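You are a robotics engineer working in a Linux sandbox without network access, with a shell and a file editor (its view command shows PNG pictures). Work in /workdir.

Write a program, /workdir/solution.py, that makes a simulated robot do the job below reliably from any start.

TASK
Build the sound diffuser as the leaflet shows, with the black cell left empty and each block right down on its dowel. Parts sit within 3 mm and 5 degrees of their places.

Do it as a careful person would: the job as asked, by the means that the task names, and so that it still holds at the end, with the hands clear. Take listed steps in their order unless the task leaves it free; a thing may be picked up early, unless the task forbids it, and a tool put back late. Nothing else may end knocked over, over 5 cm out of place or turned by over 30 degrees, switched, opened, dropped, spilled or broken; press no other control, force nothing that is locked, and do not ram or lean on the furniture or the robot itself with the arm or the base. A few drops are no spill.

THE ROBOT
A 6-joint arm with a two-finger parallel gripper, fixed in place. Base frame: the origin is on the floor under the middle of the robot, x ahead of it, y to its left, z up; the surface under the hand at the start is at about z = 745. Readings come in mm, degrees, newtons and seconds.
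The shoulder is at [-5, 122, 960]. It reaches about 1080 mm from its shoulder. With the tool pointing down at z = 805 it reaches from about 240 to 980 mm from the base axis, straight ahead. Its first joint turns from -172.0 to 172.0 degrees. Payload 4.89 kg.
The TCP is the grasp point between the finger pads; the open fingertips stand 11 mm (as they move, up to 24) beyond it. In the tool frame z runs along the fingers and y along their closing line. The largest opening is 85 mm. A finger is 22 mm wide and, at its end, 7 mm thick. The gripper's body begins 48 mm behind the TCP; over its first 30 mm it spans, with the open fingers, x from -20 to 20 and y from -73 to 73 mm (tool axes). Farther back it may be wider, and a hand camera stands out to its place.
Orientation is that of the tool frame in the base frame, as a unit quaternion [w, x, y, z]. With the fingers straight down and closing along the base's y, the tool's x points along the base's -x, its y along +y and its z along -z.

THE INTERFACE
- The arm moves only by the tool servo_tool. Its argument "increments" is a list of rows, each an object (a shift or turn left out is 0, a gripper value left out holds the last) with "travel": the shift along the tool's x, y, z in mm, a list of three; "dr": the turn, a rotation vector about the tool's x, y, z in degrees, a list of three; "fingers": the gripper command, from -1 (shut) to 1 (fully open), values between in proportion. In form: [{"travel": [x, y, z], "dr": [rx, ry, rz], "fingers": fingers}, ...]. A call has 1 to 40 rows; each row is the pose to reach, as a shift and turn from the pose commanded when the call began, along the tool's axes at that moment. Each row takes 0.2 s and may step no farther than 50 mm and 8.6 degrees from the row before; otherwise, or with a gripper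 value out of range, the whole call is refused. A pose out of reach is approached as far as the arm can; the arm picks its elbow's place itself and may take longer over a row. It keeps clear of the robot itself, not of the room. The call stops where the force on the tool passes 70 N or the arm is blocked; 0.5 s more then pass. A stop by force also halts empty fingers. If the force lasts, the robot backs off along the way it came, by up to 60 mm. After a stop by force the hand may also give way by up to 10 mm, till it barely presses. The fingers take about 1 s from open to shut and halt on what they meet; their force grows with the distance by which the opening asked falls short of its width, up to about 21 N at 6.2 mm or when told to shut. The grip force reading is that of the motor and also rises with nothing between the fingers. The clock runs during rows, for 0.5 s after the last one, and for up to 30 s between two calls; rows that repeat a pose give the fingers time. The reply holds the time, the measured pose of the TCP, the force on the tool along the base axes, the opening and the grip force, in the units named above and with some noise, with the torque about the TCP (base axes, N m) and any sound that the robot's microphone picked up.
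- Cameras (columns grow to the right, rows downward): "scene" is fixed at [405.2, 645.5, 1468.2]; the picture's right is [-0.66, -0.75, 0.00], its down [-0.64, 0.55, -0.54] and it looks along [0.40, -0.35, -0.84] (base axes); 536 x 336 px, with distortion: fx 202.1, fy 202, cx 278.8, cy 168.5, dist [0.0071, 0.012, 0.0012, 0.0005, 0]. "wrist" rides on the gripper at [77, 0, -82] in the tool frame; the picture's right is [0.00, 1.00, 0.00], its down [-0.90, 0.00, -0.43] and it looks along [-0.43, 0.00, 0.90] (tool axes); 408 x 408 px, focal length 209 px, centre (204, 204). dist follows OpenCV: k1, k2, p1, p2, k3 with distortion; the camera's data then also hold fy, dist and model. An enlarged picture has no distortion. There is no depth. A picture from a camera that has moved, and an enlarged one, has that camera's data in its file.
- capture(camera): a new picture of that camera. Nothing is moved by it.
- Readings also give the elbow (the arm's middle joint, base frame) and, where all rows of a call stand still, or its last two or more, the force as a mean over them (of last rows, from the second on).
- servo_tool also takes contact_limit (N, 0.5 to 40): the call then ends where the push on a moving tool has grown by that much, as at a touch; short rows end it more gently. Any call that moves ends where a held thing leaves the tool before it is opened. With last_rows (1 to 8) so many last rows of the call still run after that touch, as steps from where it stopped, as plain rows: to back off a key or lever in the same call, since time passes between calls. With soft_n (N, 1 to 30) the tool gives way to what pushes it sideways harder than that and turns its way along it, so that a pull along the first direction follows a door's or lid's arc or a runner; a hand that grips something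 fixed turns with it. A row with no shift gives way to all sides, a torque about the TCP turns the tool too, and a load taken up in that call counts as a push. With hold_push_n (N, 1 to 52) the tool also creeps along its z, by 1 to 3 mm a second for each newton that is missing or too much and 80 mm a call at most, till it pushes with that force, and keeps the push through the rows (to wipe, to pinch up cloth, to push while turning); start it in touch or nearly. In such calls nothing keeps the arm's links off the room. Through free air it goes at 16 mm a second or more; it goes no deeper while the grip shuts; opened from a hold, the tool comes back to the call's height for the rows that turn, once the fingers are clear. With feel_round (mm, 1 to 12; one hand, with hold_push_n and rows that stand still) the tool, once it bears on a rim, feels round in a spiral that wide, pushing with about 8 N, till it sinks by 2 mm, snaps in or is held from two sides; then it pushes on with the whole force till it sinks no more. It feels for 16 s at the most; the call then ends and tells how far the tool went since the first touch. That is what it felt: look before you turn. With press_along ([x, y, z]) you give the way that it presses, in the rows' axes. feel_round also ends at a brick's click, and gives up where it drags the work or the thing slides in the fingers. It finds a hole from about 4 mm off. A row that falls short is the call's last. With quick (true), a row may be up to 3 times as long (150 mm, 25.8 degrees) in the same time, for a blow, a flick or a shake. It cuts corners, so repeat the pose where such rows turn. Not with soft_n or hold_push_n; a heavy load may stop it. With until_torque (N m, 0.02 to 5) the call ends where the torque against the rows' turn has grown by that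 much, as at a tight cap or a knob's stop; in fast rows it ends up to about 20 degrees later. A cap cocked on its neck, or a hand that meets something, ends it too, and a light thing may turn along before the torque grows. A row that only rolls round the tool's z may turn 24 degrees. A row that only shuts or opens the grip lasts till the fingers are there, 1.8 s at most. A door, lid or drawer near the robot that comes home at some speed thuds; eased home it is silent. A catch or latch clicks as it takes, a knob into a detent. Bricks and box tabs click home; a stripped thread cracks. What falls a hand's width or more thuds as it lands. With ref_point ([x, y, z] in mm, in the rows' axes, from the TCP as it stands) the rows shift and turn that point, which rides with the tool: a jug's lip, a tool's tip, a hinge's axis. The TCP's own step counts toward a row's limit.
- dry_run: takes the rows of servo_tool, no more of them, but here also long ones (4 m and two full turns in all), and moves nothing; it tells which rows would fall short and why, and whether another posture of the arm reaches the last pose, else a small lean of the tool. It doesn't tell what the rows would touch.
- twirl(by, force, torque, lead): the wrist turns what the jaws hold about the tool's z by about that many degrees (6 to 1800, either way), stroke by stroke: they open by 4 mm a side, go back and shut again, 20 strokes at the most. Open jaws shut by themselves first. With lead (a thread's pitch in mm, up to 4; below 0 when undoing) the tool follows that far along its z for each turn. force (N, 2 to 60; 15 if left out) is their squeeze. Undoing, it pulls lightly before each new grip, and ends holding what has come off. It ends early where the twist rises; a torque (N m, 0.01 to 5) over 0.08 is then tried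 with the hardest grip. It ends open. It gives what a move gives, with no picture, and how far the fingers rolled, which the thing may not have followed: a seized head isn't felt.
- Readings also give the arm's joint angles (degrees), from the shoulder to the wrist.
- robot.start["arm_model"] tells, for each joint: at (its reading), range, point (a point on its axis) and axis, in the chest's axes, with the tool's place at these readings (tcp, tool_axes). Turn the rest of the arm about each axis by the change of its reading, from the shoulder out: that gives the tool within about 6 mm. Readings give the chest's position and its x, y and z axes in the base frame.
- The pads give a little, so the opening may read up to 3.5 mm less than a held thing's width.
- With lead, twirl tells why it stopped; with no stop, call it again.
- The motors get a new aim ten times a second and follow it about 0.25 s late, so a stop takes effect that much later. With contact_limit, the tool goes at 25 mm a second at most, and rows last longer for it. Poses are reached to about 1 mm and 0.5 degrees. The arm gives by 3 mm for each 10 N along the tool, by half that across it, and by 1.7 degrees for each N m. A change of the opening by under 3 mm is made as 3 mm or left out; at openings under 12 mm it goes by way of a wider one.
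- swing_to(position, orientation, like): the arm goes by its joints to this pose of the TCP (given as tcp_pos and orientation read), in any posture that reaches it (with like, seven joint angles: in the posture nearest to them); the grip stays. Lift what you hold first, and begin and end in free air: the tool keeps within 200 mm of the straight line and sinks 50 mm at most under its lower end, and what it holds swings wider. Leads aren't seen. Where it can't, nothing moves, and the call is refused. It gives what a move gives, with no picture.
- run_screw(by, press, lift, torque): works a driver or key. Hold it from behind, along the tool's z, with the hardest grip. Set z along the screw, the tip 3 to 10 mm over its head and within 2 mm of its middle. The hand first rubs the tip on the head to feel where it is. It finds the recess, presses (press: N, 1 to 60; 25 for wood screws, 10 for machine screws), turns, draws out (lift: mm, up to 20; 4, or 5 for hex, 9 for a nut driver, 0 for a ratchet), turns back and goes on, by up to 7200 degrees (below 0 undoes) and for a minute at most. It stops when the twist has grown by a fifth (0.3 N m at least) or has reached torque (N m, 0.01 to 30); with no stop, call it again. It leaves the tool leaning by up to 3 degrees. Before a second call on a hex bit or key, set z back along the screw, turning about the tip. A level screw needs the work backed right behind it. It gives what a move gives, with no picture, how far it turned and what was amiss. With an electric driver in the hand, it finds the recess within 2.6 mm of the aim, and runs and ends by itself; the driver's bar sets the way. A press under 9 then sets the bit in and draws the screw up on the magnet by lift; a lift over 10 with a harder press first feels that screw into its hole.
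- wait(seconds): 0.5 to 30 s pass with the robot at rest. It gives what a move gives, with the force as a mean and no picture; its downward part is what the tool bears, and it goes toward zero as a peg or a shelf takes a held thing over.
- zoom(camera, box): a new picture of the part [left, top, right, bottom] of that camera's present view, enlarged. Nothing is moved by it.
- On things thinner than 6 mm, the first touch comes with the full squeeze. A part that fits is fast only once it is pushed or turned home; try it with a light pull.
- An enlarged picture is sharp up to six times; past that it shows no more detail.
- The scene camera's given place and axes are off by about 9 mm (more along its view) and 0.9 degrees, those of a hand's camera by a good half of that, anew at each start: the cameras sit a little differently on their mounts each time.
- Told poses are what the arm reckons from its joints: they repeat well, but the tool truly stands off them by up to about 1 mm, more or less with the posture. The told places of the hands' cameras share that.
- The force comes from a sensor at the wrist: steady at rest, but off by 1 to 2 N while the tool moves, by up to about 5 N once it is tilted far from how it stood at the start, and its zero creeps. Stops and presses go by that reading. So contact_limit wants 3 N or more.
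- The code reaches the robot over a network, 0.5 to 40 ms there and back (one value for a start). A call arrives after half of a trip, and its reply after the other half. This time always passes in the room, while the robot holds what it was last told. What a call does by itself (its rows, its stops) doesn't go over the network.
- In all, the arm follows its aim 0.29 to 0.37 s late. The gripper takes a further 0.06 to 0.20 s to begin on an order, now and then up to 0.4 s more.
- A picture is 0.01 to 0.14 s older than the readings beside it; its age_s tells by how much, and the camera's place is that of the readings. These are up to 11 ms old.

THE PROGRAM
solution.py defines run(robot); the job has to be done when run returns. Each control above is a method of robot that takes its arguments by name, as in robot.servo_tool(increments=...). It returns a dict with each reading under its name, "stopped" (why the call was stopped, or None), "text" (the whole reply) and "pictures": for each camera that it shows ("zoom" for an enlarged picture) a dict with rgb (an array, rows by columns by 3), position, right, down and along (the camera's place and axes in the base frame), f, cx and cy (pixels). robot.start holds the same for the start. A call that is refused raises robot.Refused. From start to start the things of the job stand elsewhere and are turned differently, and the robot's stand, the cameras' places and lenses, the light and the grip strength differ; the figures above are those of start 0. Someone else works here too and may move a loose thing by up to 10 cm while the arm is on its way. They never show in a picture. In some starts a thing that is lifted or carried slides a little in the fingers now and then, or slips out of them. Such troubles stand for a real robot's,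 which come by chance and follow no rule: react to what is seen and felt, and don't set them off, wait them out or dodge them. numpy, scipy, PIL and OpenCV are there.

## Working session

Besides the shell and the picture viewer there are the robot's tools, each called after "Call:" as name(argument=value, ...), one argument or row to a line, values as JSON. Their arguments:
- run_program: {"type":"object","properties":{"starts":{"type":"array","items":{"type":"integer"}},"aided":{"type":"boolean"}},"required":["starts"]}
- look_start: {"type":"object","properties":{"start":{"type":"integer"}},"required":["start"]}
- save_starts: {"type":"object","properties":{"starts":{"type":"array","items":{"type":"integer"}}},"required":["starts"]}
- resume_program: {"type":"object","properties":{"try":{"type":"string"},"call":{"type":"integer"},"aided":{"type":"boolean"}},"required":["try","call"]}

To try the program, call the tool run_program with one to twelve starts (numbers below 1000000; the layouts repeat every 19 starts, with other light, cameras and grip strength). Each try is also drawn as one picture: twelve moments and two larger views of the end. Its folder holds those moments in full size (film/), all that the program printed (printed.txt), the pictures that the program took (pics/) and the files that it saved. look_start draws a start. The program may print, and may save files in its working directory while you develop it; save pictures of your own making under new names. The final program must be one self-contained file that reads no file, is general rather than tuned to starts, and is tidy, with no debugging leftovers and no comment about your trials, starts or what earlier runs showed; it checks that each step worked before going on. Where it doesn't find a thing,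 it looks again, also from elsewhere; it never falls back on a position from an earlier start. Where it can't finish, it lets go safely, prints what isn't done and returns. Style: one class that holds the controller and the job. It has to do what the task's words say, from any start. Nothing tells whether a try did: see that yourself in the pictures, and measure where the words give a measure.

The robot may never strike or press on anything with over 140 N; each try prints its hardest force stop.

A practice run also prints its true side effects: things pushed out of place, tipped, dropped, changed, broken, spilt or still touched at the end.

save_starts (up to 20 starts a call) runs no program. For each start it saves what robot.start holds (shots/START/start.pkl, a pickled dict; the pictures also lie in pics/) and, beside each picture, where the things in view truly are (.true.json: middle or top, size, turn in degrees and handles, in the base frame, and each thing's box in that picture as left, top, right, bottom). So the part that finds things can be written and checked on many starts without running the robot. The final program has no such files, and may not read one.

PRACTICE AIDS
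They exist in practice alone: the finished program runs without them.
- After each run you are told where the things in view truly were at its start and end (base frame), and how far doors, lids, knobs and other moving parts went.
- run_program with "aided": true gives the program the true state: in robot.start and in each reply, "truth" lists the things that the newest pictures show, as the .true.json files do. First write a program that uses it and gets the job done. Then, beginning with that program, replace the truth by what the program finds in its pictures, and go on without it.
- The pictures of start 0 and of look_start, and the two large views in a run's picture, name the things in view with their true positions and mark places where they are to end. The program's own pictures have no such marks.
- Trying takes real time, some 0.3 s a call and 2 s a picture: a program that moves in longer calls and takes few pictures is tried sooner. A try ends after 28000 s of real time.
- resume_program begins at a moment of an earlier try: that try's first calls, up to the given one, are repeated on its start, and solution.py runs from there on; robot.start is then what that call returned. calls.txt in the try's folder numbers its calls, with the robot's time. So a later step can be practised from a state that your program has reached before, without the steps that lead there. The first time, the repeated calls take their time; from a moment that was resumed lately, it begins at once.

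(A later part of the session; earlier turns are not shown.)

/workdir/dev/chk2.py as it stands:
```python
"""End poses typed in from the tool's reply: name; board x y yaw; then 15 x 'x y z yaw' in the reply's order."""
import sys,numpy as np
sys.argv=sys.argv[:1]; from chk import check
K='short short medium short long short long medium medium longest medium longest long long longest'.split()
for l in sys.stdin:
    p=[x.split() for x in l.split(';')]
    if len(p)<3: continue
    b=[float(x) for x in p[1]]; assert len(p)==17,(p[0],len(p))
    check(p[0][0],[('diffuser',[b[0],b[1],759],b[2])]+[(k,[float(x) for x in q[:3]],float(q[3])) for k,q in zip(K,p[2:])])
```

```bash
cd /workdir/runs; for r in 039_start107 039_start111 039_start5039 039_start5042 039_start5034; do echo == $r; grep -A9 -E "check_board \(1" $r/log.txt | awk '/check_board \(1/{buf=prev"\n";n=0} {buf=buf $0 "\n"} /check_grip \(2/{n++} / lower /{if(n>0)printf "%s",buf; n=0;buf=""} {prev=""}' | grep -v TRUTH | sed -E 's/the force on the tool changed by as much as was asked; the commanded pose now lies on the r//; s/ +/ /g' | cut -c1-190; done | head -75
```

```text
== 039_start107

[186 378.7] check_board (1 views,0.50) -> True change [ 0.32 0.05 -0. 0.07] share 0.97 cpu 0.0
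[187 382.9] stop: stopped in row 17: [517.2, -499.8, 814.3] F [0.0, 0.4, -0.9] gap 39.9 
[188 382.9] check_grip (2.00) -> False change [0. 0. 0. 0. 0. 0.] true medium d=[-0.44 -0.6 -0.27] dyaw=0.1 tilt=0 [seen 0.83 col 1.00 edg 0.99 spill 0.00] cpu 0.3
[190 385.8] stop: stopped in row 5: o [517.3, -499.8, 814.2] F [-0.7, 1.1, -0.3] gap 39.9 
[191 385.8] check_grip (2.00) -> False change [0. 0. 0. 0. 0. 0.] true medium d=[-0.54 -0.6 0.83] dyaw=0.1 tilt=0 [seen 0.83 col 1.00 edg 1.00 spill 0.00] cpu 0.3
[193 389.8] stop: stopped in row 9: o [516.5, -499.9, 802.9] F [0.6, 0.0, 0.6] gap 39.9 
[193 389.8] lower ((517.4,-499.3,786.2 yaw -135.0 tilt 0.0),36.00,arr) -> True cpu 0.6

[294 603.9] check_board (1 views,0.50) -> True change [-0.33 -0.55 -0. 0.02] share 0.85 cpu 0.0
[295 608.1] stop: stopped in row 17: [604.7, -470.3, 836.9] F [-0.1, -0.5, 0.5] gap 39.9 
[296 608.1] check_grip (2.00) -> False change [0. 0. 0. 0. 0. 0.] true long d=[-0.9 -0.92 0.31] dyaw=-0.1 tilt=0 [seen 1.00 col 0.98 edg 0.99 spill 0.02] cpu 0.3
[298 611.0] stop: stopped in row 5: o [604.5, -470.4, 836.7] F [-0.3, -0.3, 0.2] gap 39.9 
[299 611.0] check_grip (2.00) -> False change [0. 0. 0. 0. 0. 0.] true long d=[-0.64 -0.8 0.51] dyaw=-0.1 tilt=0 [seen 1.00 col 0.98 edg 0.99 spill 0.03] cpu 0.3
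[301 615.0] stop: stopped in row 9: o [603.2, -470.5, 825.1] F [0.2, 0.5, 0.9] gap 39.9 
[301 615.0] lower ((604.0,-470.4,797.2 yaw -135.0 tilt 0.0),36.00,arr) -> True cpu 0.6
== 039_start111

[221 472.5] check_board (1 views,0.50) -> True change [ 0.18 -0.08 0. -0.08] share 1.00 cpu 0.0
[222 478.6] stop: stopped in row 26: [545.9, 444.5, 814.1] F [-0.8, 0.2, -1.0] gap 40.0 
[223 478.6] check_grip (2.00) -> False change [0. 0. 0. 0. 0. 0.] true medium d=[-0.02 0.72 -0.59] dyaw=-0.0 tilt=0 [seen 1.00 col 0.89 edg 0.98 spill 0.00] cpu 0.3
[225 481.5] stop: stopped in row 5: o [546.7, 443.9, 814.6] F [-0.7, 0.1, -0.4] gap 40.0 
[226 481.5] check_grip (2.00) -> False change [0. 0. 0. 0. 0. 0.] true medium d=[-0.02 0.28 -0.09] dyaw=0.0 tilt=1 [seen 1.00 col 0.87 edg 0.97 spill 0.00] cpu 0.3
[228 485.3] stop: stopped in row 9: o [545.4, 444.4, 802.7] F [-0.4, -0.1, 0.5] gap 40.0 
[228 485.3] lower ((546.3,444.1,786.4 yaw -136.1 tilt 0.0),58.00,arr) -> True cpu 0.6
== 039_start5039

[227 533.9] check_board (1 views,0.50) -> True change [-0. -0.04 0.02 0.06] share 0.79 cpu 0.0
[228 538.1] stop: stopped in row 17: [600.6, 197.3, 813.5] F [-0.7, -0.4, -0.6] gap 40.0 
[229 538.1] check_grip (2.00) -> False change [0. 0. 0. 0. 0. 0.] true medium d=[ 0.82 -0.68 -0.13] dyaw=0.5 tilt=0 [seen 0.83 col 0.81 edg 0.94 spill 0.00] cpu 0.3
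[231 540.9] stop: stopped in row 4: o [601.4, 197.2, 814.5] F [-1.9, 0.0, 0.2] gap 40.0 
[232 540.9] check_grip (2.00) -> False change [0. 0. 0. 0. 0. 0.] true medium d=[ 0.02 0.42 -0.13] dyaw=0.5 tilt=0 [seen 0.85 col 0.85 edg 0.85 spill 0.00] cpu 0.3
[234 544.9] stop: stopped in row 9: o [600.8, 197.1, 802.6] F [-0.9, 0.1, 0.3] gap 40.0 
[234 544.9] lower ((600.8,197.6,786.9 yaw -83.4 tilt 0.0),36.00,arr) -> True cpu 0.6

[289 654.1] check_board (1 views,0.50) -> True change [ 0.04 -0.22 0.01 0.03] share 1.00 cpu 0.0
[290 660.1] stop: stopped in row 25: [605.8, 157.2, 836.5] F [-2.1, -0.4, -0.2] gap 40.0 
[291 660.1] check_grip (2.00) -> False change [0. 0. 0. 0. 0. 0.] true long d=[ 0.65 0.07 -0.22] dyaw=0.3 tilt=0 [seen 0.80 col 0.79 edg 1.00 spill 0.01] cpu 0.3
[293 663.0] stop: stopped in row 5: o [606.4, 156.8, 837.0] F [-1.6, -0.4, 0.4] gap 40.0 
[294 663.0] check_grip (2.00) -> False change [0. 0. 0. 0. 0. 0.] true long d=[ 0.05 0.47 -0.72] dyaw=0.3 tilt=0 [seen 0.80 col 0.76 edg 0.97 spill 0.04] cpu 0.3
[296 667.0] stop: stopped in row 9: o [605.3, 157.0, 825.0] F [-0.8, -0.7, 0.6] gap 40.0 
[296 667.0] lower ((605.3,157.0,797.9 yaw -83.5 tilt 0.0),58.00,arr) -> True cpu 0.6

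[309 688.9] check_board (1 views,0.50) -> True change [ 0.27 -0.2 -0. -0.07] share 1.00 cpu 0.0
[310 696.0] stop: stopped in row 31: [646.4, 161.7, 837.1] F [-0.8, 0.2, 0.1] gap 40.0 
[311 696.0] check_grip (2.00) -> False change [0. 0. 0. 0. 0. 0.] true long d=[-0.84 -0.37 -0.57] dyaw=-0.1 tilt=0 [seen 0.60 col 0.85 edg 1.00 spill 0.03] cpu 0.3
[313 698.9] stop: stopped in row 5: o [646.4, 161.3, 836.9] F [-1.5, 0.0, -0.1] gap 40.0 
[314 698.9] check_grip (2.00) -> False change [0. 0. 0. 0. 0. 0.] true long d=[-1. -0.15 -0.38] dyaw=-0.5 tilt=0 [seen 0.56 col 0.99 edg 0.89 spill 0.13] cpu 0.3
[316 702.8] stop: stopped in row 9: o [646.0, 161.6, 825.4] F [-1.0, -0.1, 1.0] gap 40.0 
[316 702.8] lower ((646.3,161.5,797.9 yaw 6.5 tilt 0.0),80.00,arr) -> True cpu 0.7
== 039_start5042

[ 93 175.1] check_board (1 views,0.50) -> True change [-0.16 1.5 0.02 0.01] share 0.97 cpu 0.0
[ 94 179.3] stop: stopped in row 17: [696.6, 282.8, 813.8] F [-0.8, 0.1, 1.0] gap 40.0 
[ 95 179.3] check_grip (2.00) -> False change [0. 0. 0. 0. 0. 0.] true medium d=[0.63 0.63 0.54] dyaw=-0.4 tilt=0 [seen 0.84 col 1.00 edg 0.99 spill 0.00] cpu 0.3
[ 97 182.2] stop: stopped in row 5: o [696.8, 282.8, 813.9] F [-1.3, -0.1, -0.1] gap 40.0 
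[ 98 182.2] check_grip (2.00) -> False change [0. 0. 0. 0. 0. 0.] true medium d=[0.46 0.56 0.43] dyaw=0.1 tilt=0 [seen 0.84 col 1.00 edg 1.00 spill 0.00] cpu 0.3
[100 186.2] stop: stopped in row 9: o [696.1, 282.4, 802.1] F [-0.7, -0.8, 1.6] gap 40.0 
[100 186.2] lower ((696.4,283.0,785.9 yaw -90.3 tilt 0.0),36.00,arr) -> True cpu 0.7

[127 238.6] check_board (1 views,0.50) -> True change [-0.2 0.01 -0. -0.03] share 0.99 cpu 0.0
[128 244.7] stop: stopped in row 26: [778.2, 240.3, 813.5] F [-0.7, -0.6, 0.0] gap 40.0 
[129 244.7] check_grip (2.00) -> False change [0. 0. 0. 0. 0. 0.] true medium d=[-0.59 0.17 0.61] dyaw=0.1 tilt=0 [seen 1.00 col 1.00 edg 0.93 spill 0.00] cpu 0.3
[131 248.6] stop: stopped in row 8: o [778.2, 240.5, 802.7] F [-0.5, -0.1, 1.2] gap 40.0 
[131 248.6] lower ((778.0,240.6,785.9 yaw 89.6 tilt 0.0),58.00,arr) -> True cpu 0.3

[221 459.1] check_board (1 views,0.50) -> True change [-0.01 0.7 0. -0.02] share 1.00 cpu 0.0
[222 465.1] stop: stopped in row 26: [696.0, 242.1, 835.2] F [-0.1, -0.3, -1.1] gap 40.0 
[223 465.1] check_grip (2.00) -> False change [0. 0. 0. 0. 0. 0.] true long d=[-0.54 0.19 0.01] dyaw=0.1 tilt=0 [seen 1.00 col 0.92 edg 1.00 spill 0.00] cpu 0.3
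[225 468.1] stop: stopped in row 5: o [696.2, 241.9, 835.4] F [-1.4, -0.8, -1.0] gap 40.0 
[226 468.1] check_grip (2.00) -> False change [0. 0. 0. 0. 0. 0.] true long d=[-0.62 0.2 -0.18] dyaw=0.1 tilt=0 [seen 1.00 col 0.91 edg 1.00 spill 0.00] cpu 0.3
[228 472.0] stop: stopped in row 9: o [695.6, 241.7, 824.3] F [-0.7, -0.4, 0.9] gap 40.0 
[228 472.0] lower ((696.2,241.7,796.9 yaw 89.8 tilt 0.0),58.00,arr) -> True cpu 0.6
== 039_start5034
```

Call:
run_program(
  starts=[723464,723465,723466,723467,723468,723469,723470,723471,723472,723473],
  aided=false,
)

```text
start 723464: the program ran to its end; ended at 480 s after 245 calls; force stops 0; side effects: none; picture: runs/041_start723464/film.png
truly, at the start (base frame, mm): diffuser board middle [571.0, 265.0, 759.0], turned 1.0 degrees; short diffuser block middle [553.0, 408.0, 760.0], turned 65.0 degrees; short diffuser block middle [577.0, 119.0, 760.0], turned -87.0 degrees; medium diffuser block middle [704.0, 424.0, 771.0], turned -73.0 degrees; short diffuser block middle [684.0, 100.0, 760.0], turned -90.0 degrees; long diffuser block middle [744.0, 361.0, 782.0], turned -93.0 degrees; short diffuser block middle [751.0, 121.0, 760.0], turned -104.0 degrees; long diffuser block middle [575.0, 497.0, 782.0], turned -107.0 degrees; medium diffuser block middle [522.0, 60.0, 771.0], turned 178.0 degrees; medium diffuser block middle [649.0, 522.0, 771.0], turned -102.0 degrees; longest diffuser block middle [668.0, -10.0, 793.0], turned -107.0 degrees; medium diffuser block middle [725.0, 514.0, 771.0], turned -81.0 degrees; longest diffuser block middle [626.0, 56.0, 793.0], turned -88.0 degrees; long diffuser block middle [554.0, 593.0, 782.0], turned -68.0 degrees; long diffuser block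 middle [573.0, -6.0, 782.0], turned 15.0 degrees; longest diffuser block middle [663.0, 613.0, 793.0], turned -59.0 degrees
truly, at the end (base frame, mm): diffuser board middle [571.0, 265.0, 759.0], turned 2.0 degrees; short diffuser block middle [590.0, 326.0, 775.0], turned 91.0 degrees; short diffuser block middle [551.0, 244.0, 775.0], turned -88.0 degrees; medium diffuser block middle [632.0, 287.0, 786.0], turned 1.0 degrees; short diffuser block middle [508.0, 324.0, 775.0], turned -88.0 degrees; long diffuser block middle [510.0, 242.0, 797.0], turned -88.0 degrees; short diffuser block middle [552.0, 203.0, 775.0], turned -179.0 degrees; long diffuser block middle [634.0, 205.0, 797.0], turned -178.0 degrees; medium diffuser block middle [593.0, 203.0, 786.0], turned -89.0 degrees; medium diffuser block middle [630.0, 328.0, 786.0], turned -89.0 degrees; longest diffuser block middle [550.0, 284.0, 808.0], turned -178.0 degrees; medium diffuser block middle [590.0, 286.0, 786.0], turned 1.0 degrees; longest diffuser block middle [508.0, 283.0, 808.0], turned -88.0 degrees; long diffuser block middle [633.0, 246.0, 797.0], turned 1.0 degrees; long diffuser block middle [548.0, 325.0, 797.0], turned 2.0 degrees; longest diffuser block middle [592.0, 245.0, 808.0], turned -88.0 degrees
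The diffuser is built.

start 723465: the program ran to its end; ended at 701 s after 353 calls; force stops 0; side effects: none; picture: runs/041_start723465/film.png
truly, at the start (base frame, mm): diffuser board middle [759.0, 258.0, 759.0], turned -84.0 degrees; short diffuser block middle [490.0, 259.0, 760.0], turned -169.0 degrees; short diffuser block middle [613.0, 181.0, 760.0], turned -78.0 degrees; medium diffuser block middle [659.0, 409.0, 771.0], turned -115.0 degrees; short diffuser block middle [749.0, 115.0, 760.0], turned -83.0 degrees; long diffuser block middle [847.0, 419.0, 782.0], turned -68.0 degrees; short diffuser block middle [853.0, 117.0, 760.0], turned -90.0 degrees; long diffuser block middle [587.0, 461.0, 782.0], turned -119.0 degrees; medium diffuser block middle [591.0, 13.0, 771.0], turned -94.0 degrees; medium diffuser block middle [776.0, 404.0, 771.0], turned -16.0 degrees; longest diffuser block middle [719.0, 52.0, 793.0], turned -104.0 degrees; medium diffuser block middle [857.0, 511.0, 771.0], turned -101.0 degrees; longest diffuser block middle [839.0, 23.0, 793.0], turned -57.0 degrees; long diffuser block middle [711.0, 610.0, 782.0], turned 166.0 degrees; long diffuser block middle [563.0, 115.0, 782.0], turned 73.0 degrees; longest diffuser block middle [536.0, 634.0, 793.0], turned 179.0 degrees
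truly, at the end (base frame, mm): diffuser board middle [758.0, 258.0, 759.0], turned -84.0 degrees; short diffuser block middle [694.0, 271.0, 775.0], turned -174.0 degrees; short diffuser block middle [735.0, 276.0, 775.0], turned -84.0 degrees; medium diffuser block middle [826.0, 204.0, 786.0], turned -84.0 degrees; short diffuser block middle [821.0, 244.0, 775.0], turned 6.0 degrees; long diffuser block middle [817.0, 285.0, 797.0], turned -84.0 degrees; short diffuser block middle [812.0, 326.0, 775.0], turned -84.0 degrees; long diffuser block middle [703.0, 190.0, 797.0], turned -174.0 degrees; medium diffuser block middle [699.0, 231.0, 786.0], turned -84.0 degrees; medium diffuser block middle [780.0, 240.0, 786.0], turned 6.0 degrees; longest diffuser block middle [740.0, 236.0, 808.0], turned -84.0 degrees; medium diffuser block middle [784.0, 199.0, 786.0], turned -84.0 degrees; longest diffuser block middle [776.0, 281.0, 808.0], turned 6.0 degrees; long diffuser block middle [744.0, 195.0, 797.0], turned 96.0 degrees; long diffuser block middle [731.0, 316.0, 797.0], turned 96.0 degrees; longest diffuser block middle [772.0, 321.0, 808.0], turned 96.0 degrees
The diffuser is built.

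start 723466: the program ran to its end; ended at 571 s after 284 calls; force stops 0; side effects: none; picture: runs/041_start723466/film.png
truly, at the start (base frame, mm): diffuser board middle [740.0, 263.0, 759.0], turned 84.0 degrees; short diffuser block middle [692.0, 508.0, 760.0], turned -98.0 degrees; short diffuser block middle [552.0, 151.0, 760.0], turned -122.0 degrees; medium diffuser block middle [697.0, 420.0, 771.0], turned -59.0 degrees; short diffuser block middle [682.0, 97.0, 760.0], turned -98.0 degrees; long diffuser block middle [787.0, 426.0, 782.0], turned -114.0 degrees; short diffuser block middle [748.0, 76.0, 760.0], turned -110.0 degrees; long diffuser block middle [561.0, 364.0, 782.0], turned -85.0 degrees; medium diffuser block middle [445.0, 98.0, 771.0], turned 121.0 degrees; medium diffuser block middle [599.0, 493.0, 771.0], turned -105.0 degrees; longest diffuser block middle [679.0, 26.0, 793.0], turned 24.0 degrees; medium diffuser block middle [890.0, 493.0, 771.0], turned -119.0 degrees; longest diffuser block middle [827.0, 35.0, 793.0], turned -87.0 degrees; long diffuser block middle [582.0, 585.0, 782.0], turned -98.0 degrees; long diffuser block middle [556.0, -104.0, 782.0], turned 166.0 degrees; longest diffuser block middle [821.0, 637.0, 793.0], turned 162.0 degrees
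truly, at the end (base frame, mm): diffuser board middle [741.0, 263.0, 759.0], turned 84.0 degrees; short diffuser block middle [673.0, 208.0, 775.0], turned -97.0 degrees; short diffuser block middle [799.0, 235.0, 775.0], turned 174.0 degrees; medium diffuser block middle [804.0, 276.0, 786.0], turned -7.0 degrees; short diffuser block middle [759.0, 240.0, 775.0], turned 173.0 degrees; long diffuser block middle [677.0, 249.0, 797.0], turned -97.0 degrees; short diffuser block middle [681.0, 290.0, 775.0], turned -97.0 degrees; long diffuser block middle [809.0, 317.0, 797.0], turned -97.0 degrees; medium diffuser block middle [727.0, 326.0, 786.0], turned 174.0 degrees; medium diffuser block middle [722.0, 285.0, 786.0], turned 173.0 degrees; longest diffuser block middle [717.0, 244.0, 808.0], turned 83.0 degrees; medium diffuser block middle [687.0, 331.0, 786.0], turned -96.0 degrees; longest diffuser block middle [714.0, 204.0, 808.0], turned -7.0 degrees; long diffuser block middle [754.0, 199.0, 797.0], turned -97.0 degrees; long diffuser block middle [768.0, 321.0, 797.0], turned 84.0 degrees; longest diffuser block middle [763.0, 280.0, 808.0], turned -7.0 degrees
The diffuser is built.

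start 723467: the program ran to its end; ended at 532 s after 280 calls; force stops 0; side effects: none; picture: runs/041_start723467/film.png
truly, at the start (base frame, mm): diffuser board middle [659.0, 224.0, 759.0], turned -84.0 degrees; short diffuser block middle [583.0, 371.0, 760.0], turned -104.0 degrees; short diffuser block middle [509.0, 121.0, 760.0], turned -121.0 degrees; medium diffuser block middle [655.0, 382.0, 771.0], turned -88.0 degrees; short diffuser block middle [589.0, 70.0, 760.0], turned -90.0 degrees; long diffuser block middle [727.0, 384.0, 782.0], turned -87.0 degrees; short diffuser block middle [753.0, 50.0, 760.0], turned -89.0 degrees; long diffuser block middle [491.0, 378.0, 782.0], turned -100.0 degrees; medium diffuser block middle [469.0, 40.0, 771.0], turned 148.0 degrees; medium diffuser block middle [662.0, 449.0, 771.0], turned -105.0 degrees; longest diffuser block middle [602.0, -1.0, 793.0], turned 19.0 degrees; medium diffuser block middle [755.0, 470.0, 771.0], turned -86.0 degrees; longest diffuser block middle [829.0, 10.0, 793.0], turned -61.0 degrees; long diffuser block middle [552.0, 503.0, 782.0], turned -122.0 degrees; long diffuser block middle [676.0, -99.0, 782.0], turned -142.0 degrees; longest diffuser block middle [701.0, 529.0, 793.0], turned -7.0 degrees
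truly, at the end (base frame, mm): diffuser board middle [659.0, 224.0, 759.0], turned -84.0 degrees; short diffuser block middle [636.0, 242.0, 775.0], turned -84.0 degrees; short diffuser block middle [595.0, 237.0, 775.0], turned 7.0 degrees; medium diffuser block middle [686.0, 165.0, 786.0], turned -174.0 degrees; short diffuser block middle [722.0, 210.0, 775.0], turned -174.0 degrees; long diffuser block middle [604.0, 156.0, 797.0], turned -174.0 degrees; short diffuser block middle [713.0, 291.0, 775.0], turned -84.0 degrees; long diffuser block middle [632.0, 283.0, 797.0], turned -84.0 degrees; medium diffuser block middle [726.0, 169.0, 786.0], turned -84.0 degrees; medium diffuser block middle [681.0, 206.0, 786.0], turned -173.0 degrees; longest diffuser block middle [640.0, 201.0, 808.0], turned 96.0 degrees; medium diffuser block middle [599.0, 197.0, 786.0], turned -83.0 degrees; longest diffuser block middle [672.0, 287.0, 808.0], turned 6.0 degrees; long diffuser block middle [717.0, 251.0, 797.0], turned -84.0 degrees; long diffuser block middle [645.0, 160.0, 797.0], turned -84.0 degrees; longest diffuser block middle [677.0, 246.0, 808.0], turned -83.0 degrees
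The diffuser is built.

start 723468: the program ran to its end; ended at 556 s after 285 calls; force stops 0; side effects: none; picture: runs/041_start723468/film.png
truly, at the start (base frame, mm): diffuser board middle [758.0, -118.0, 759.0], turned -166.0 degrees; short diffuser block middle [860.0, -274.0, 760.0], turned 66.0 degrees; short diffuser block middle [845.0, 61.0, 760.0], turned 102.0 degrees; medium diffuser block middle [703.0, -279.0, 771.0], turned 75.0 degrees; short diffuser block middle [717.0, 56.0, 760.0], turned 90.0 degrees; long diffuser block middle [635.0, -271.0, 782.0], turned 91.0 degrees; short diffuser block middle [634.0, 54.0, 760.0], turned 91.0 degrees; long diffuser block middle [848.0, -353.0, 782.0], turned 119.0 degrees; medium diffuser block middle [1005.0, 85.0, 771.0], turned 6.0 degrees; medium diffuser block middle [771.0, -313.0, 771.0], turned 91.0 degrees; longest diffuser block middle [755.0, 120.0, 793.0], turned 72.0 degrees; medium diffuser block middle [700.0, -376.0, 771.0], turned 90.0 degrees; longest diffuser block middle [666.0, 151.0, 793.0], turned -55.0 degrees; long diffuser block middle [891.0, -441.0, 782.0], turned 120.0 degrees; long diffuser block middle [738.0, 205.0, 782.0], turned -138.0 degrees; longest diffuser block middle [596.0, -375.0, 793.0], turned -78.0 degrees
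truly, at the end (base frame, mm): diffuser board middle [758.0, -118.0, 759.0], turned -166.0 degrees; short diffuser block middle [833.0, -163.0, 775.0], turned 104.0 degrees; short diffuser block middle [753.0, -183.0, 775.0], turned 14.0 degrees; medium diffuser block middle [743.0, -143.0, 786.0], turned 103.0 degrees; short diffuser block middle [764.0, -54.0, 775.0], turned 103.0 degrees; long diffuser block middle [684.0, -73.0, 797.0], turned 104.0 degrees; short diffuser block middle [773.0, -93.0, 775.0], turned 104.0 degrees; long diffuser block middle [694.0, -113.0, 797.0], turned -166.0 degrees; medium diffuser block middle [724.0, -64.0, 786.0], turned 14.0 degrees; medium diffuser block middle [703.0, -153.0, 786.0], turned 14.0 degrees; longest diffuser block middle [783.0, -133.0, 808.0], turned 104.0 degrees; medium diffuser block middle [714.0, -192.0, 786.0], turned 14.0 degrees; longest diffuser block middle [823.0, -124.0, 808.0], turned 14.0 degrees; long diffuser block middle [814.0, -83.0, 797.0], turned 104.0 degrees; long diffuser block middle [793.0, -173.0, 797.0], turned -166.0 degrees; longest diffuser block middle [734.0, -104.0, 808.0], turned -166.0 degrees
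The diffuser is built.

start 723469: the program ran to its end; ended at 515 s after 258 calls; force stops 0; side effects: none; picture: runs/041_start723469/film.png
truly, at the start (base frame, mm): diffuser board middle [554.0, -456.0, 759.0], turned -66.0 degrees; short diffuser block middle [477.0, -267.0, 760.0], turned -173.0 degrees; short diffuser block middle [386.0, -535.0, 760.0], turned -146.0 degrees; medium diffuser block middle [661.0, -337.0, 771.0], turned -131.0 degrees; short diffuser block middle [431.0, -582.0, 760.0], turned -119.0 degrees; long diffuser block middle [716.0, -383.0, 782.0], turned -142.0 degrees; short diffuser block middle [505.0, -648.0, 760.0], turned -142.0 degrees; long diffuser block middle [576.0, -220.0, 782.0], turned -100.0 degrees; medium diffuser block middle [310.0, -436.0, 771.0], turned -83.0 degrees; medium diffuser block middle [686.0, -243.0, 771.0], turned -162.0 degrees; longest diffuser block middle [379.0, -653.0, 793.0], turned -156.0 degrees; medium diffuser block middle [751.0, -296.0, 771.0], turned -115.0 degrees; longest diffuser block middle [453.0, -688.0, 793.0], turned 112.0 degrees; long diffuser block middle [627.0, -141.0, 782.0], turned -107.0 degrees; long diffuser block middle [244.0, -660.0, 782.0], turned 167.0 degrees; longest diffuser block middle [843.0, -236.0, 793.0], turned -109.0 degrees
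truly, at the end (base frame, mm): diffuser board middle [554.0, -456.0, 759.0], turned -66.0 degrees; short diffuser block middle [527.0, -445.0, 775.0], turned -156.0 degrees; short diffuser block middle [490.0, -463.0, 775.0], turned -66.0 degrees; medium diffuser block middle [635.0, -486.0, 786.0], turned -66.0 degrees; short diffuser block middle [584.0, -374.0, 775.0], turned -156.0 degrees; long diffuser block middle [523.0, -537.0, 797.0], turned 114.0 degrees; short diffuser block middle [618.0, -449.0, 775.0], turned -155.0 degrees; long diffuser block middle [561.0, -520.0, 797.0], turned -156.0 degrees; medium diffuser block middle [506.0, -500.0, 786.0], turned 24.0 degrees; medium diffuser block middle [581.0, -465.0, 786.0], turned 114.0 degrees; longest diffuser block middle [544.0, -483.0, 808.0], turned -156.0 degrees; medium diffuser block middle [598.0, -503.0, 786.0], turned -66.0 degrees; longest diffuser block middle [564.0, -428.0, 808.0], turned 24.0 degrees; long diffuser block middle [601.0, -411.0, 797.0], turned -66.0 degrees; long diffuser block middle [510.0, -408.0, 797.0], turned -156.0 degrees; longest diffuser block middle [547.0, -391.0, 808.0], turned -66.0 degrees
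The diffuser is built.

start 723470: the program ran to its end; ended at 476 s after 251 calls; force stops 0; side effects: none; picture: runs/041_start723470/film.png
truly, at the start (base frame, mm): diffuser board middle [758.0, 303.0, 759.0], turned -91.0 degrees; short diffuser block middle [595.0, 418.0, 760.0], turned -29.0 degrees; short diffuser block middle [574.0, 209.0, 760.0], turned -119.0 degrees; medium diffuser block middle [729.0, 452.0, 771.0], turned -47.0 degrees; short diffuser block middle [704.0, 151.0, 760.0], turned -69.0 degrees; long diffuser block middle [804.0, 439.0, 782.0], turned -105.0 degrees; short diffuser block middle [810.0, 166.0, 760.0], turned 97.0 degrees; long diffuser block middle [644.0, 497.0, 782.0], turned -93.0 degrees; medium diffuser block middle [486.0, 125.0, 771.0], turned 47.0 degrees; medium diffuser block middle [723.0, 548.0, 771.0], turned -86.0 degrees; longest diffuser block middle [699.0, 50.0, 793.0], turned -97.0 degrees; medium diffuser block middle [791.0, 528.0, 771.0], turned 91.0 degrees; longest diffuser block middle [781.0, 98.0, 793.0], turned -95.0 degrees; long diffuser block middle [645.0, 588.0, 782.0], turned -142.0 degrees; long diffuser block middle [519.0, 25.0, 782.0], turned -179.0 degrees; longest diffuser block middle [783.0, 609.0, 793.0], turned -101.0 degrees
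truly, at the end (base frame, mm): diffuser board middle [758.0, 303.0, 759.0], turned -91.0 degrees; short diffuser block middle [819.0, 282.0, 775.0], turned -91.0 degrees; short diffuser block middle [737.0, 324.0, 775.0], turned -91.0 degrees; medium diffuser block middle [696.0, 284.0, 786.0], turned -91.0 degrees; short diffuser block middle [696.0, 325.0, 775.0], turned -91.0 degrees; long diffuser block middle [819.0, 323.0, 797.0], turned -91.0 degrees; short diffuser block middle [820.0, 364.0, 775.0], turned 89.0 degrees; long diffuser block middle [738.0, 365.0, 797.0], turned -91.0 degrees; medium diffuser block middle [778.0, 282.0, 786.0], turned 89.0 degrees; medium diffuser block middle [778.0, 242.0, 786.0], turned -1.0 degrees; longest diffuser block middle [778.0, 323.0, 808.0], turned 179.0 degrees; medium diffuser block middle [818.0, 241.0, 786.0], turned 179.0 degrees; longest diffuser block middle [737.0, 283.0, 808.0], turned -91.0 degrees; long diffuser block middle [696.0, 243.0, 797.0], turned 180.0 degrees; long diffuser block middle [737.0, 242.0, 797.0], turned -91.0 degrees; longest diffuser block middle [779.0, 365.0, 808.0], turned 180.0 degrees
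The diffuser is built.

start 723471: the program ran to its end; ended at 518 s after 256 calls; force stops 0; side effects: none; picture: runs/041_start723471/film.png
truly, at the start (base frame, mm): diffuser board middle [594.0, 254.0, 759.0], turned -4.0 degrees; short diffuser block middle [539.0, 432.0, 760.0], turned 101.0 degrees; short diffuser block middle [649.0, 83.0, 760.0], turned -110.0 degrees; medium diffuser block middle [819.0, 373.0, 771.0], turned -122.0 degrees; short diffuser block middle [840.0, 199.0, 760.0], turned -85.0 degrees; long diffuser block middle [739.0, 347.0, 782.0], turned -89.0 degrees; short diffuser block middle [768.0, 168.0, 760.0], turned 86.0 degrees; long diffuser block middle [619.0, 497.0, 782.0], turned -66.0 degrees; medium diffuser block middle [565.0, 65.0, 771.0], turned -107.0 degrees; medium diffuser block middle [709.0, 522.0, 771.0], turned -93.0 degrees; longest diffuser block middle [721.0, 16.0, 793.0], turned -102.0 degrees; medium diffuser block middle [789.0, 513.0, 771.0], turned -111.0 degrees; longest diffuser block middle [854.0, -4.0, 793.0], turned -86.0 degrees; long diffuser block middle [652.0, 614.0, 782.0], turned -114.0 degrees; long diffuser block middle [653.0, -53.0, 782.0], turned 118.0 degrees; longest diffuser block middle [815.0, 592.0, 793.0], turned 178.0 degrees
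truly, at the end (base frame, mm): diffuser board middle [594.0, 255.0, 759.0], turned -4.0 degrees; short diffuser block middle [619.0, 314.0, 775.0], turned 86.0 degrees; short diffuser block middle [537.0, 320.0, 775.0], turned -94.0 degrees; medium diffuser block middle [660.0, 312.0, 786.0], turned 176.0 degrees; short diffuser block middle [569.0, 195.0, 775.0], turned -4.0 degrees; long diffuser block middle [651.0, 189.0, 797.0], turned -4.0 degrees; short diffuser block middle [572.0, 235.0, 775.0], turned 86.0 degrees; long diffuser block middle [531.0, 239.0, 797.0], turned -94.0 degrees; medium diffuser block middle [617.0, 274.0, 786.0], turned 176.0 degrees; medium diffuser block middle [610.0, 192.0, 786.0], turned -94.0 degrees; longest diffuser block middle [576.0, 276.0, 808.0], turned 176.0 degrees; medium diffuser block middle [657.0, 271.0, 786.0], turned -4.0 degrees; longest diffuser block middle [614.0, 233.0, 808.0], turned -4.0 degrees; long diffuser block middle [654.0, 230.0, 797.0], turned 176.0 degrees; long diffuser block middle [578.0, 317.0, 797.0], turned 86.0 degrees; longest diffuser block middle [535.0, 280.0, 808.0], turned -94.0 degrees
The diffuser is built.

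start 723472: the program ran to its end; ended at 486 s after 245 calls; force stops 0; side effects: none; picture: runs/041_start723472/film.png
truly, at the start (base frame, mm): diffuser board middle [614.0, 322.0, 759.0], turned -94.0 degrees; short diffuser block middle [567.0, 475.0, 760.0], turned 62.0 degrees; short diffuser block middle [596.0, 178.0, 760.0], turned -71.0 degrees; medium diffuser block middle [668.0, 466.0, 771.0], turned -99.0 degrees; short diffuser block middle [665.0, 120.0, 760.0], turned -56.0 degrees; long diffuser block middle [731.0, 488.0, 782.0], turned -102.0 degrees; short diffuser block middle [750.0, 132.0, 760.0], turned -88.0 degrees; long diffuser block middle [586.0, 549.0, 782.0], turned -82.0 degrees; medium diffuser block middle [542.0, 37.0, 771.0], turned -73.0 degrees; medium diffuser block middle [672.0, 552.0, 771.0], turned -100.0 degrees; longest diffuser block middle [528.0, 175.0, 793.0], turned -9.0 degrees; medium diffuser block middle [738.0, 586.0, 771.0], turned -84.0 degrees; longest diffuser block middle [850.0, 160.0, 793.0], turned -75.0 degrees; long diffuser block middle [568.0, 640.0, 782.0], turned 67.0 degrees; long diffuser block middle [464.0, 31.0, 782.0], turned -132.0 degrees; longest diffuser block middle [694.0, 660.0, 793.0], turned -30.0 degrees
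truly, at the end (base frame, mm): diffuser board middle [614.0, 322.0, 759.0], turned -94.0 degrees; short diffuser block middle [679.0, 379.0, 775.0], turned 86.0 degrees; short diffuser block middle [554.0, 346.0, 775.0], turned -94.0 degrees; medium diffuser block middle [630.0, 259.0, 786.0], turned -94.0 degrees; short diffuser block middle [594.0, 343.0, 775.0], turned -94.0 degrees; long diffuser block middle [588.0, 262.0, 797.0], turned -4.0 degrees; short diffuser block middle [673.0, 296.0, 775.0], turned -94.0 degrees; long diffuser block middle [548.0, 265.0, 797.0], turned -94.0 degrees; medium diffuser block middle [670.0, 256.0, 786.0], turned -4.0 degrees; medium diffuser block middle [632.0, 300.0, 786.0], turned 176.0 degrees; longest diffuser block middle [592.0, 302.0, 808.0], turned -94.0 degrees; medium diffuser block middle [551.0, 306.0, 786.0], turned -94.0 degrees; longest diffuser block middle [636.0, 340.0, 808.0], turned -4.0 degrees; long diffuser block middle [676.0, 338.0, 797.0], turned 86.0 degrees; long diffuser block middle [598.0, 384.0, 797.0], turned -94.0 degrees; longest diffuser block middle [639.0, 382.0, 808.0], turned -4.0 degrees
The diffuser is built.

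start 723473: the program ran to its end; ended at 487 s after 245 calls; force stops 0; side effects: none; picture: runs/041_start723473/film.png
truly, at the start (base frame, mm): diffuser board middle [676.0, 290.0, 759.0], turned -90.0 degrees; short diffuser block middle [486.0, 323.0, 760.0], turned 107.0 degrees; short diffuser block middle [559.0, 154.0, 760.0], turned -82.0 degrees; medium diffuser block middle [632.0, 431.0, 771.0], turned -98.0 degrees; short diffuser block middle [644.0, 72.0, 760.0], turned -16.0 degrees; long diffuser block middle [767.0, 427.0, 782.0], turned -86.0 degrees; short diffuser block middle [734.0, 52.0, 760.0], turned 152.0 degrees; long diffuser block middle [565.0, 552.0, 782.0], turned 3.0 degrees; medium diffuser block middle [477.0, 126.0, 771.0], turned 70.0 degrees; medium diffuser block middle [645.0, 525.0, 771.0], turned -66.0 degrees; longest diffuser block middle [632.0, 1.0, 793.0], turned -94.0 degrees; medium diffuser block middle [790.0, 501.0, 771.0], turned -102.0 degrees; longest diffuser block middle [718.0, 145.0, 793.0], turned -93.0 degrees; long diffuser block middle [581.0, 644.0, 782.0], turned 15.0 degrees; long diffuser block middle [468.0, -57.0, 782.0], turned 138.0 degrees; longest diffuser block middle [725.0, 582.0, 793.0], turned -19.0 degrees
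truly, at the end (base frame, mm): diffuser board middle [676.0, 290.0, 759.0], turned -90.0 degrees; short diffuser block middle [655.0, 310.0, 775.0], turned 90.0 degrees; short diffuser block middle [614.0, 310.0, 775.0], turned -90.0 degrees; medium diffuser block middle [614.0, 269.0, 786.0], turned -90.0 degrees; short diffuser block middle [737.0, 351.0, 775.0], turned 0.0 degrees; long diffuser block middle [655.0, 228.0, 797.0], turned 0.0 degrees; short diffuser block middle [737.0, 269.0, 775.0], turned 180.0 degrees; long diffuser block middle [614.0, 228.0, 797.0], turned 90.0 degrees; medium diffuser block middle [696.0, 229.0, 786.0], turned 0.0 degrees; medium diffuser block middle [737.0, 228.0, 786.0], turned -90.0 degrees; longest diffuser block middle [696.0, 310.0, 808.0], turned -180.0 degrees; medium diffuser block middle [696.0, 269.0, 786.0], turned 180.0 degrees; longest diffuser block middle [655.0, 269.0, 808.0], turned -90.0 degrees; long diffuser block middle [654.0, 351.0, 797.0], turned 0.0 degrees; long diffuser block middle [737.0, 310.0, 797.0], turned -180.0 degrees; longest diffuser block middle [696.0, 352.0, 808.0], turned -90.0 degrees
The diffuser is built.
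```

```bash
cd /workdir; python3 -c "print([s%19 for s in range(723464,723474)],[s%19 for s in range(611013,611023)])"; md5sum solution.py; cd runs; for r in 041_*; do echo -n "$r "; awk '{print $4}' $r/calls.txt | cut -c1 | tr -d '\n' | sed 's/scscsssszcsssc/./g'; echo; done
```

```text
[1, 2, 3, 4, 5, 6, 7, 8, 9, 10] [11, 12, 13, 14, 15, 16, 17, 18, 0, 1]
ae07e36abf98b083893057ecc578c794  solution.py
041_start723464 scsczszszszszszszszszscscsc...............szszszsz
041_start723465 scsczszszszszszszszszscscscscscsssszcszsszssssc..scsscsssszcssscscscsssszcszsssscscscssssszszszszssz.scscsssszcszsszsssscscscssssszsssscscsssszsss.scscsssszszszszssz...scscsssszsss...scscsssszszszszscscsssszcszsssscszszszsz
041_start723466 scsczszszszszszszszszscscscscscscscscscscscscscsssszcszsszssssc.scsscsssszcsssc.........scscsssszszszsz..scscssssszcssscszszszsz
041_start723467 scsczszszszszszszszszscscscscscsssssszszszsz...scscsssszcszsszsssscscscsssszcszsszssssc....scscsssszcszsszssssc.....szszszsz
041_start723468 scscsczszszszszszszszszscscsc....scscssssszszszsz.scscsssszcszsszssssc...scscsssszszszsz.....scscsssszcszsscszszszsz
041_start723469 scsczszszszszszszszszscscsc.scscsszszszsz..............szszszsz
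041_start723470 scsczszszszszszszszszscscsc.......scscsssszcszsszssssc.......szszszsz
041_start723471 scscscscsscscsczszszszszszszszszscscsc...............szszszsz
041_start723472 scsczszszszszszszszszscscsc...............szszszsz
041_start723473 scsczszszszszszszszszscscsc...............szszszsz
```

```bash
cd /workdir/dev && OMP_NUM_THREADS=1 python3 chk2.py <<'EOF'
723464;571 265 2;590 326 775 91;551 244 775 -88;632 287 786 1;508 324 775 -88;510 242 797 -88;552 203 775 -179;634 205 797 -178;593 203 786 -89;630 328 786 -89;550 284 808 -178;590 286 786 1;508 283 808 -88;633 246 797 1;548 325 797 2;592 245 808 -88
723465;758 258 -84;694 271 775 -174;735 276 775 -84;826 204 786 -84;821 244 775 6;817 285 797 -84;812 326 775 -84;703 190 797 -174;699 231 786 -84;780 240 786 6;740 236 808 -84;784 199 786 -84;776 281 808 6;744 195 797 96;731 316 797 96;772 321 808 96
723466;741 263 84;673 208 775 -97;799 235 775 174;804 276 786 -7;759 240 775 173;677 249 797 -97;681 290 775 -97;809 317 797 -97;727 326 786 174;722 285 786 173;717 244 808 83;687 331 786 -96;714 204 808 -7;754 199 797 -97;768 321 797 84;763 280 808 -7
723467;659 224 -84;636 242 775 -84;595 237 775 7;686 165 786 -174;722 210 775 -174;604 156 797 -174;713 291 775 -84;632 283 797 -84;726 169 786 -84;681 206 786 -173;640 201 808 96;599 197 786 -83;672 287 808 6;717 251 797 -84;645 160 797 -84;677 246 808 -83
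723468;758 -118 -166;833 -163 775 104;753 -183 775 14;743 -143 786 103;764 -54 775 103;684 -73 797 104;773 -93 775 104;694 -113 797 -166;724 -64 786 14;703 -153 786 14;783 -133 808 104;714 -192 786 14;823 -124 808 14;814 -83 797 104;793 -173 797 -166;734 -104 808 -166
723469;554 -456 -66;527 -445 775 -156;490 -463 775 -66;635 -486 786 -66;584 -374 775 -156;523 -537 797 114;618 -449 775 -155;561 -520 797 -156;506 -500 786 24;581 -465 786 114;544 -483 808 -156;598 -503 786 -66;564 -428 808 24;601 -411 797 -66;510 -408 797 -156;547 -391 808 -66
723470;758 303 -91;819 282 775 -91;737 324 775 -91;696 284 786 -91;696 325 775 -91;819 323 797 -91;820 364 775 89;738 365 797 -91;778 282 786 89;778 242 786 -1;778 323 808 179;818 241 786 179;737 283 808 -91;696 243 797 180;737 242 797 -91;779 365 808 180
723471;594 255 -4;619 314 775 86;537 320 775 -94;660 312 786 176;569 195 775 -4;651 189 797 -4;572 235 775 86;531 239 797 -94;617 274 786 176;610 192 786 -94;576 276 808 176;657 271 786 -4;614 233 808 -4;654 230 797 176;578 317 797 86;535 280 808 -94
723472;614 322 -94;679 379 775 86;554 346 775 -94;630 259 786 -94;594 343 775 -94;588 262 797 -4;673 296 775 -94;548 265 797 -94;670 256 786 -4;632 300 786 176;592 302 808 -94;551 306 786 -94;636 340 808 -4;676 338 797 86;598 384 797 -94;639 382 808 -4
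723473;676 290 -90;655 310 775 90;614 310 775 -90;614 269 786 -90;737 351 775 0;655 228 797 0;737 269 775 180;614 228 797 90;696 229 786 0;737 228 786 -90;696 310 808 -180;696 269 786 180;655 269 808 -90;654 351 797 0;737 310 797 -180;696 352 808 -90
EOF
cat > mid.py <<'EOF'
"""The first look after each interrupted carry, and the last one before it."""
import re,glob,cv2,numpy as np,os
tiles=[]
for r in sorted(glob.glob('../runs/04[01]_*')):
    calls=[l.split() for l in open(r+'/calls.txt')]
    s=''.join(c[3][0] for c in calls)
    hits=[m for m in re.finditer(r'c(s{2,7})(zs){2,}z',s) if 30<m.start()<len(s)-14]
    print(os.path.basename(r),[(m.start(),len(m.group(1)),calls[m.start()][1]) for m in hits])
EOF
python3 mid.py
```

```text
723464 right cells 15 of 15 worst xy 1.4 z 0.0 yaw 1 quarter 2
723465 right cells 15 of 15 worst xy 1.2 z 0.0 yaw 0 quarter 2
723466 right cells 15 of 15 worst xy 1.7 z 0.0 yaw 1 quarter 2
723467 right cells 15 of 15 worst xy 1.2 z 0.0 yaw 1 quarter 2
723468 right cells 15 of 15 worst xy 1.3 z 0.0 yaw 1 quarter 2
723469 right cells 15 of 15 worst xy 1.5 z 0.0 yaw 1 quarter 2
723470 right cells 15 of 15 worst xy 1.0 z 0.0 yaw 1 quarter 2
723471 right cells 15 of 15 worst xy 1.3 z 0.0 yaw 0 quarter 2
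723472 right cells 15 of 15 worst xy 1.6 z 0.0 yaw 0 quarter 2
723473 right cells 15 of 15 worst xy 1.6 z 0.0 yaw 0 quarter 2
040_start611013 []
040_start611014 []
040_start611015 []
040_start611016 []
040_start611017 [(192, 5, '379.7'), (251, 5, '521.3')]
040_start611018 []
040_start611019 []
040_start611020 []
040_start611021 []
040_start611022 []
041_start723464 []
041_start723465 [(110, 5, '195.1'), (202, 4, '390.0'), (316, 4, '632.5')]
041_start723466 [(221, 4, '440.6')]
041_start723467 []
041_start723468 [(88, 5, '158.3'), (180, 4, '337.8')]
041_start723469 [(44, 2, '81.5')]
041_start723470 []
041_start723471 []
041_start723472 []
041_start723473 []
```

View /workdir/runs/041_start723465/film.png

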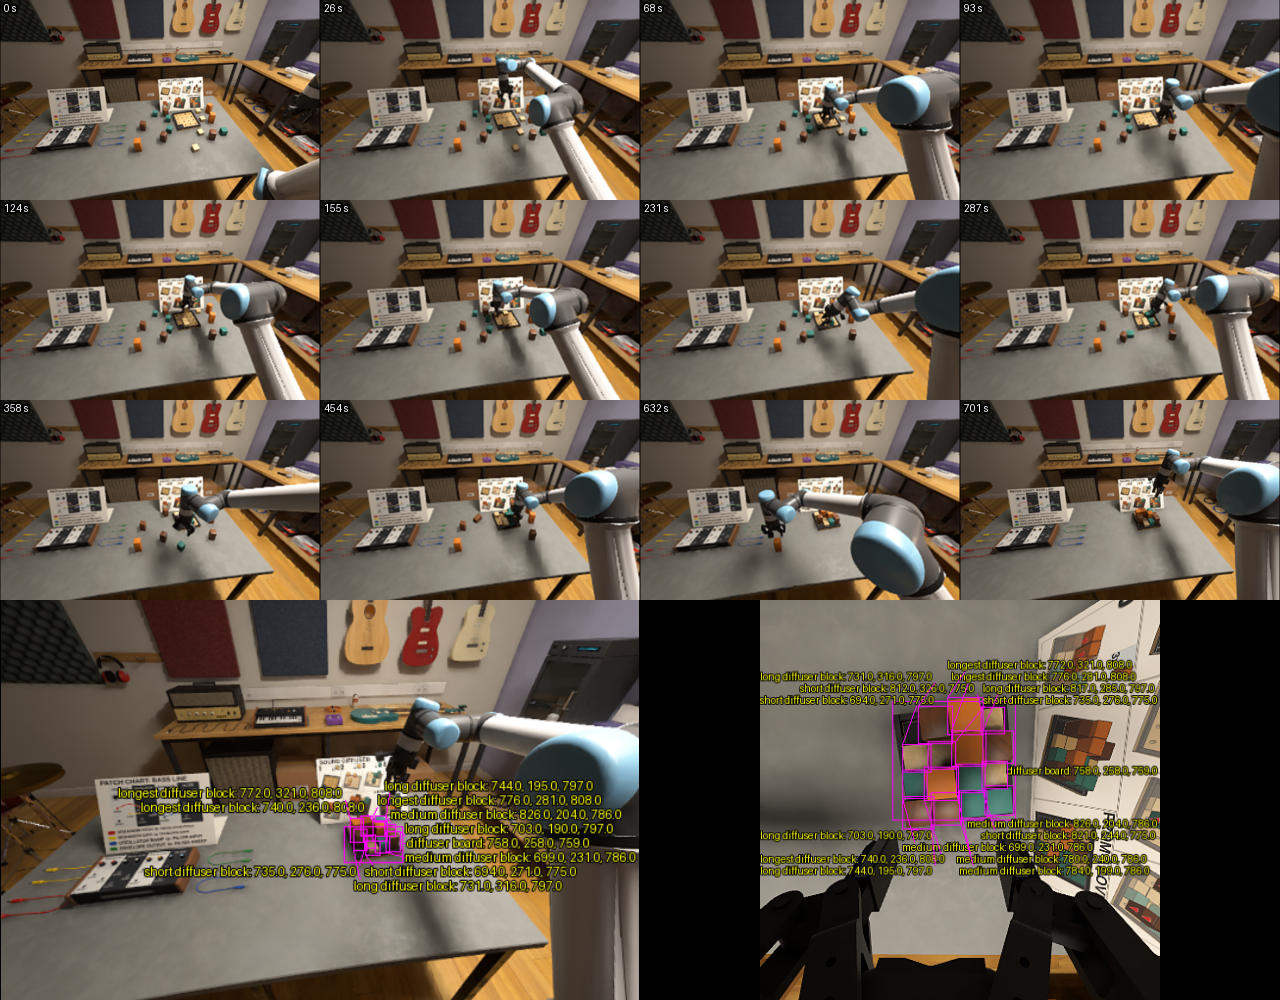

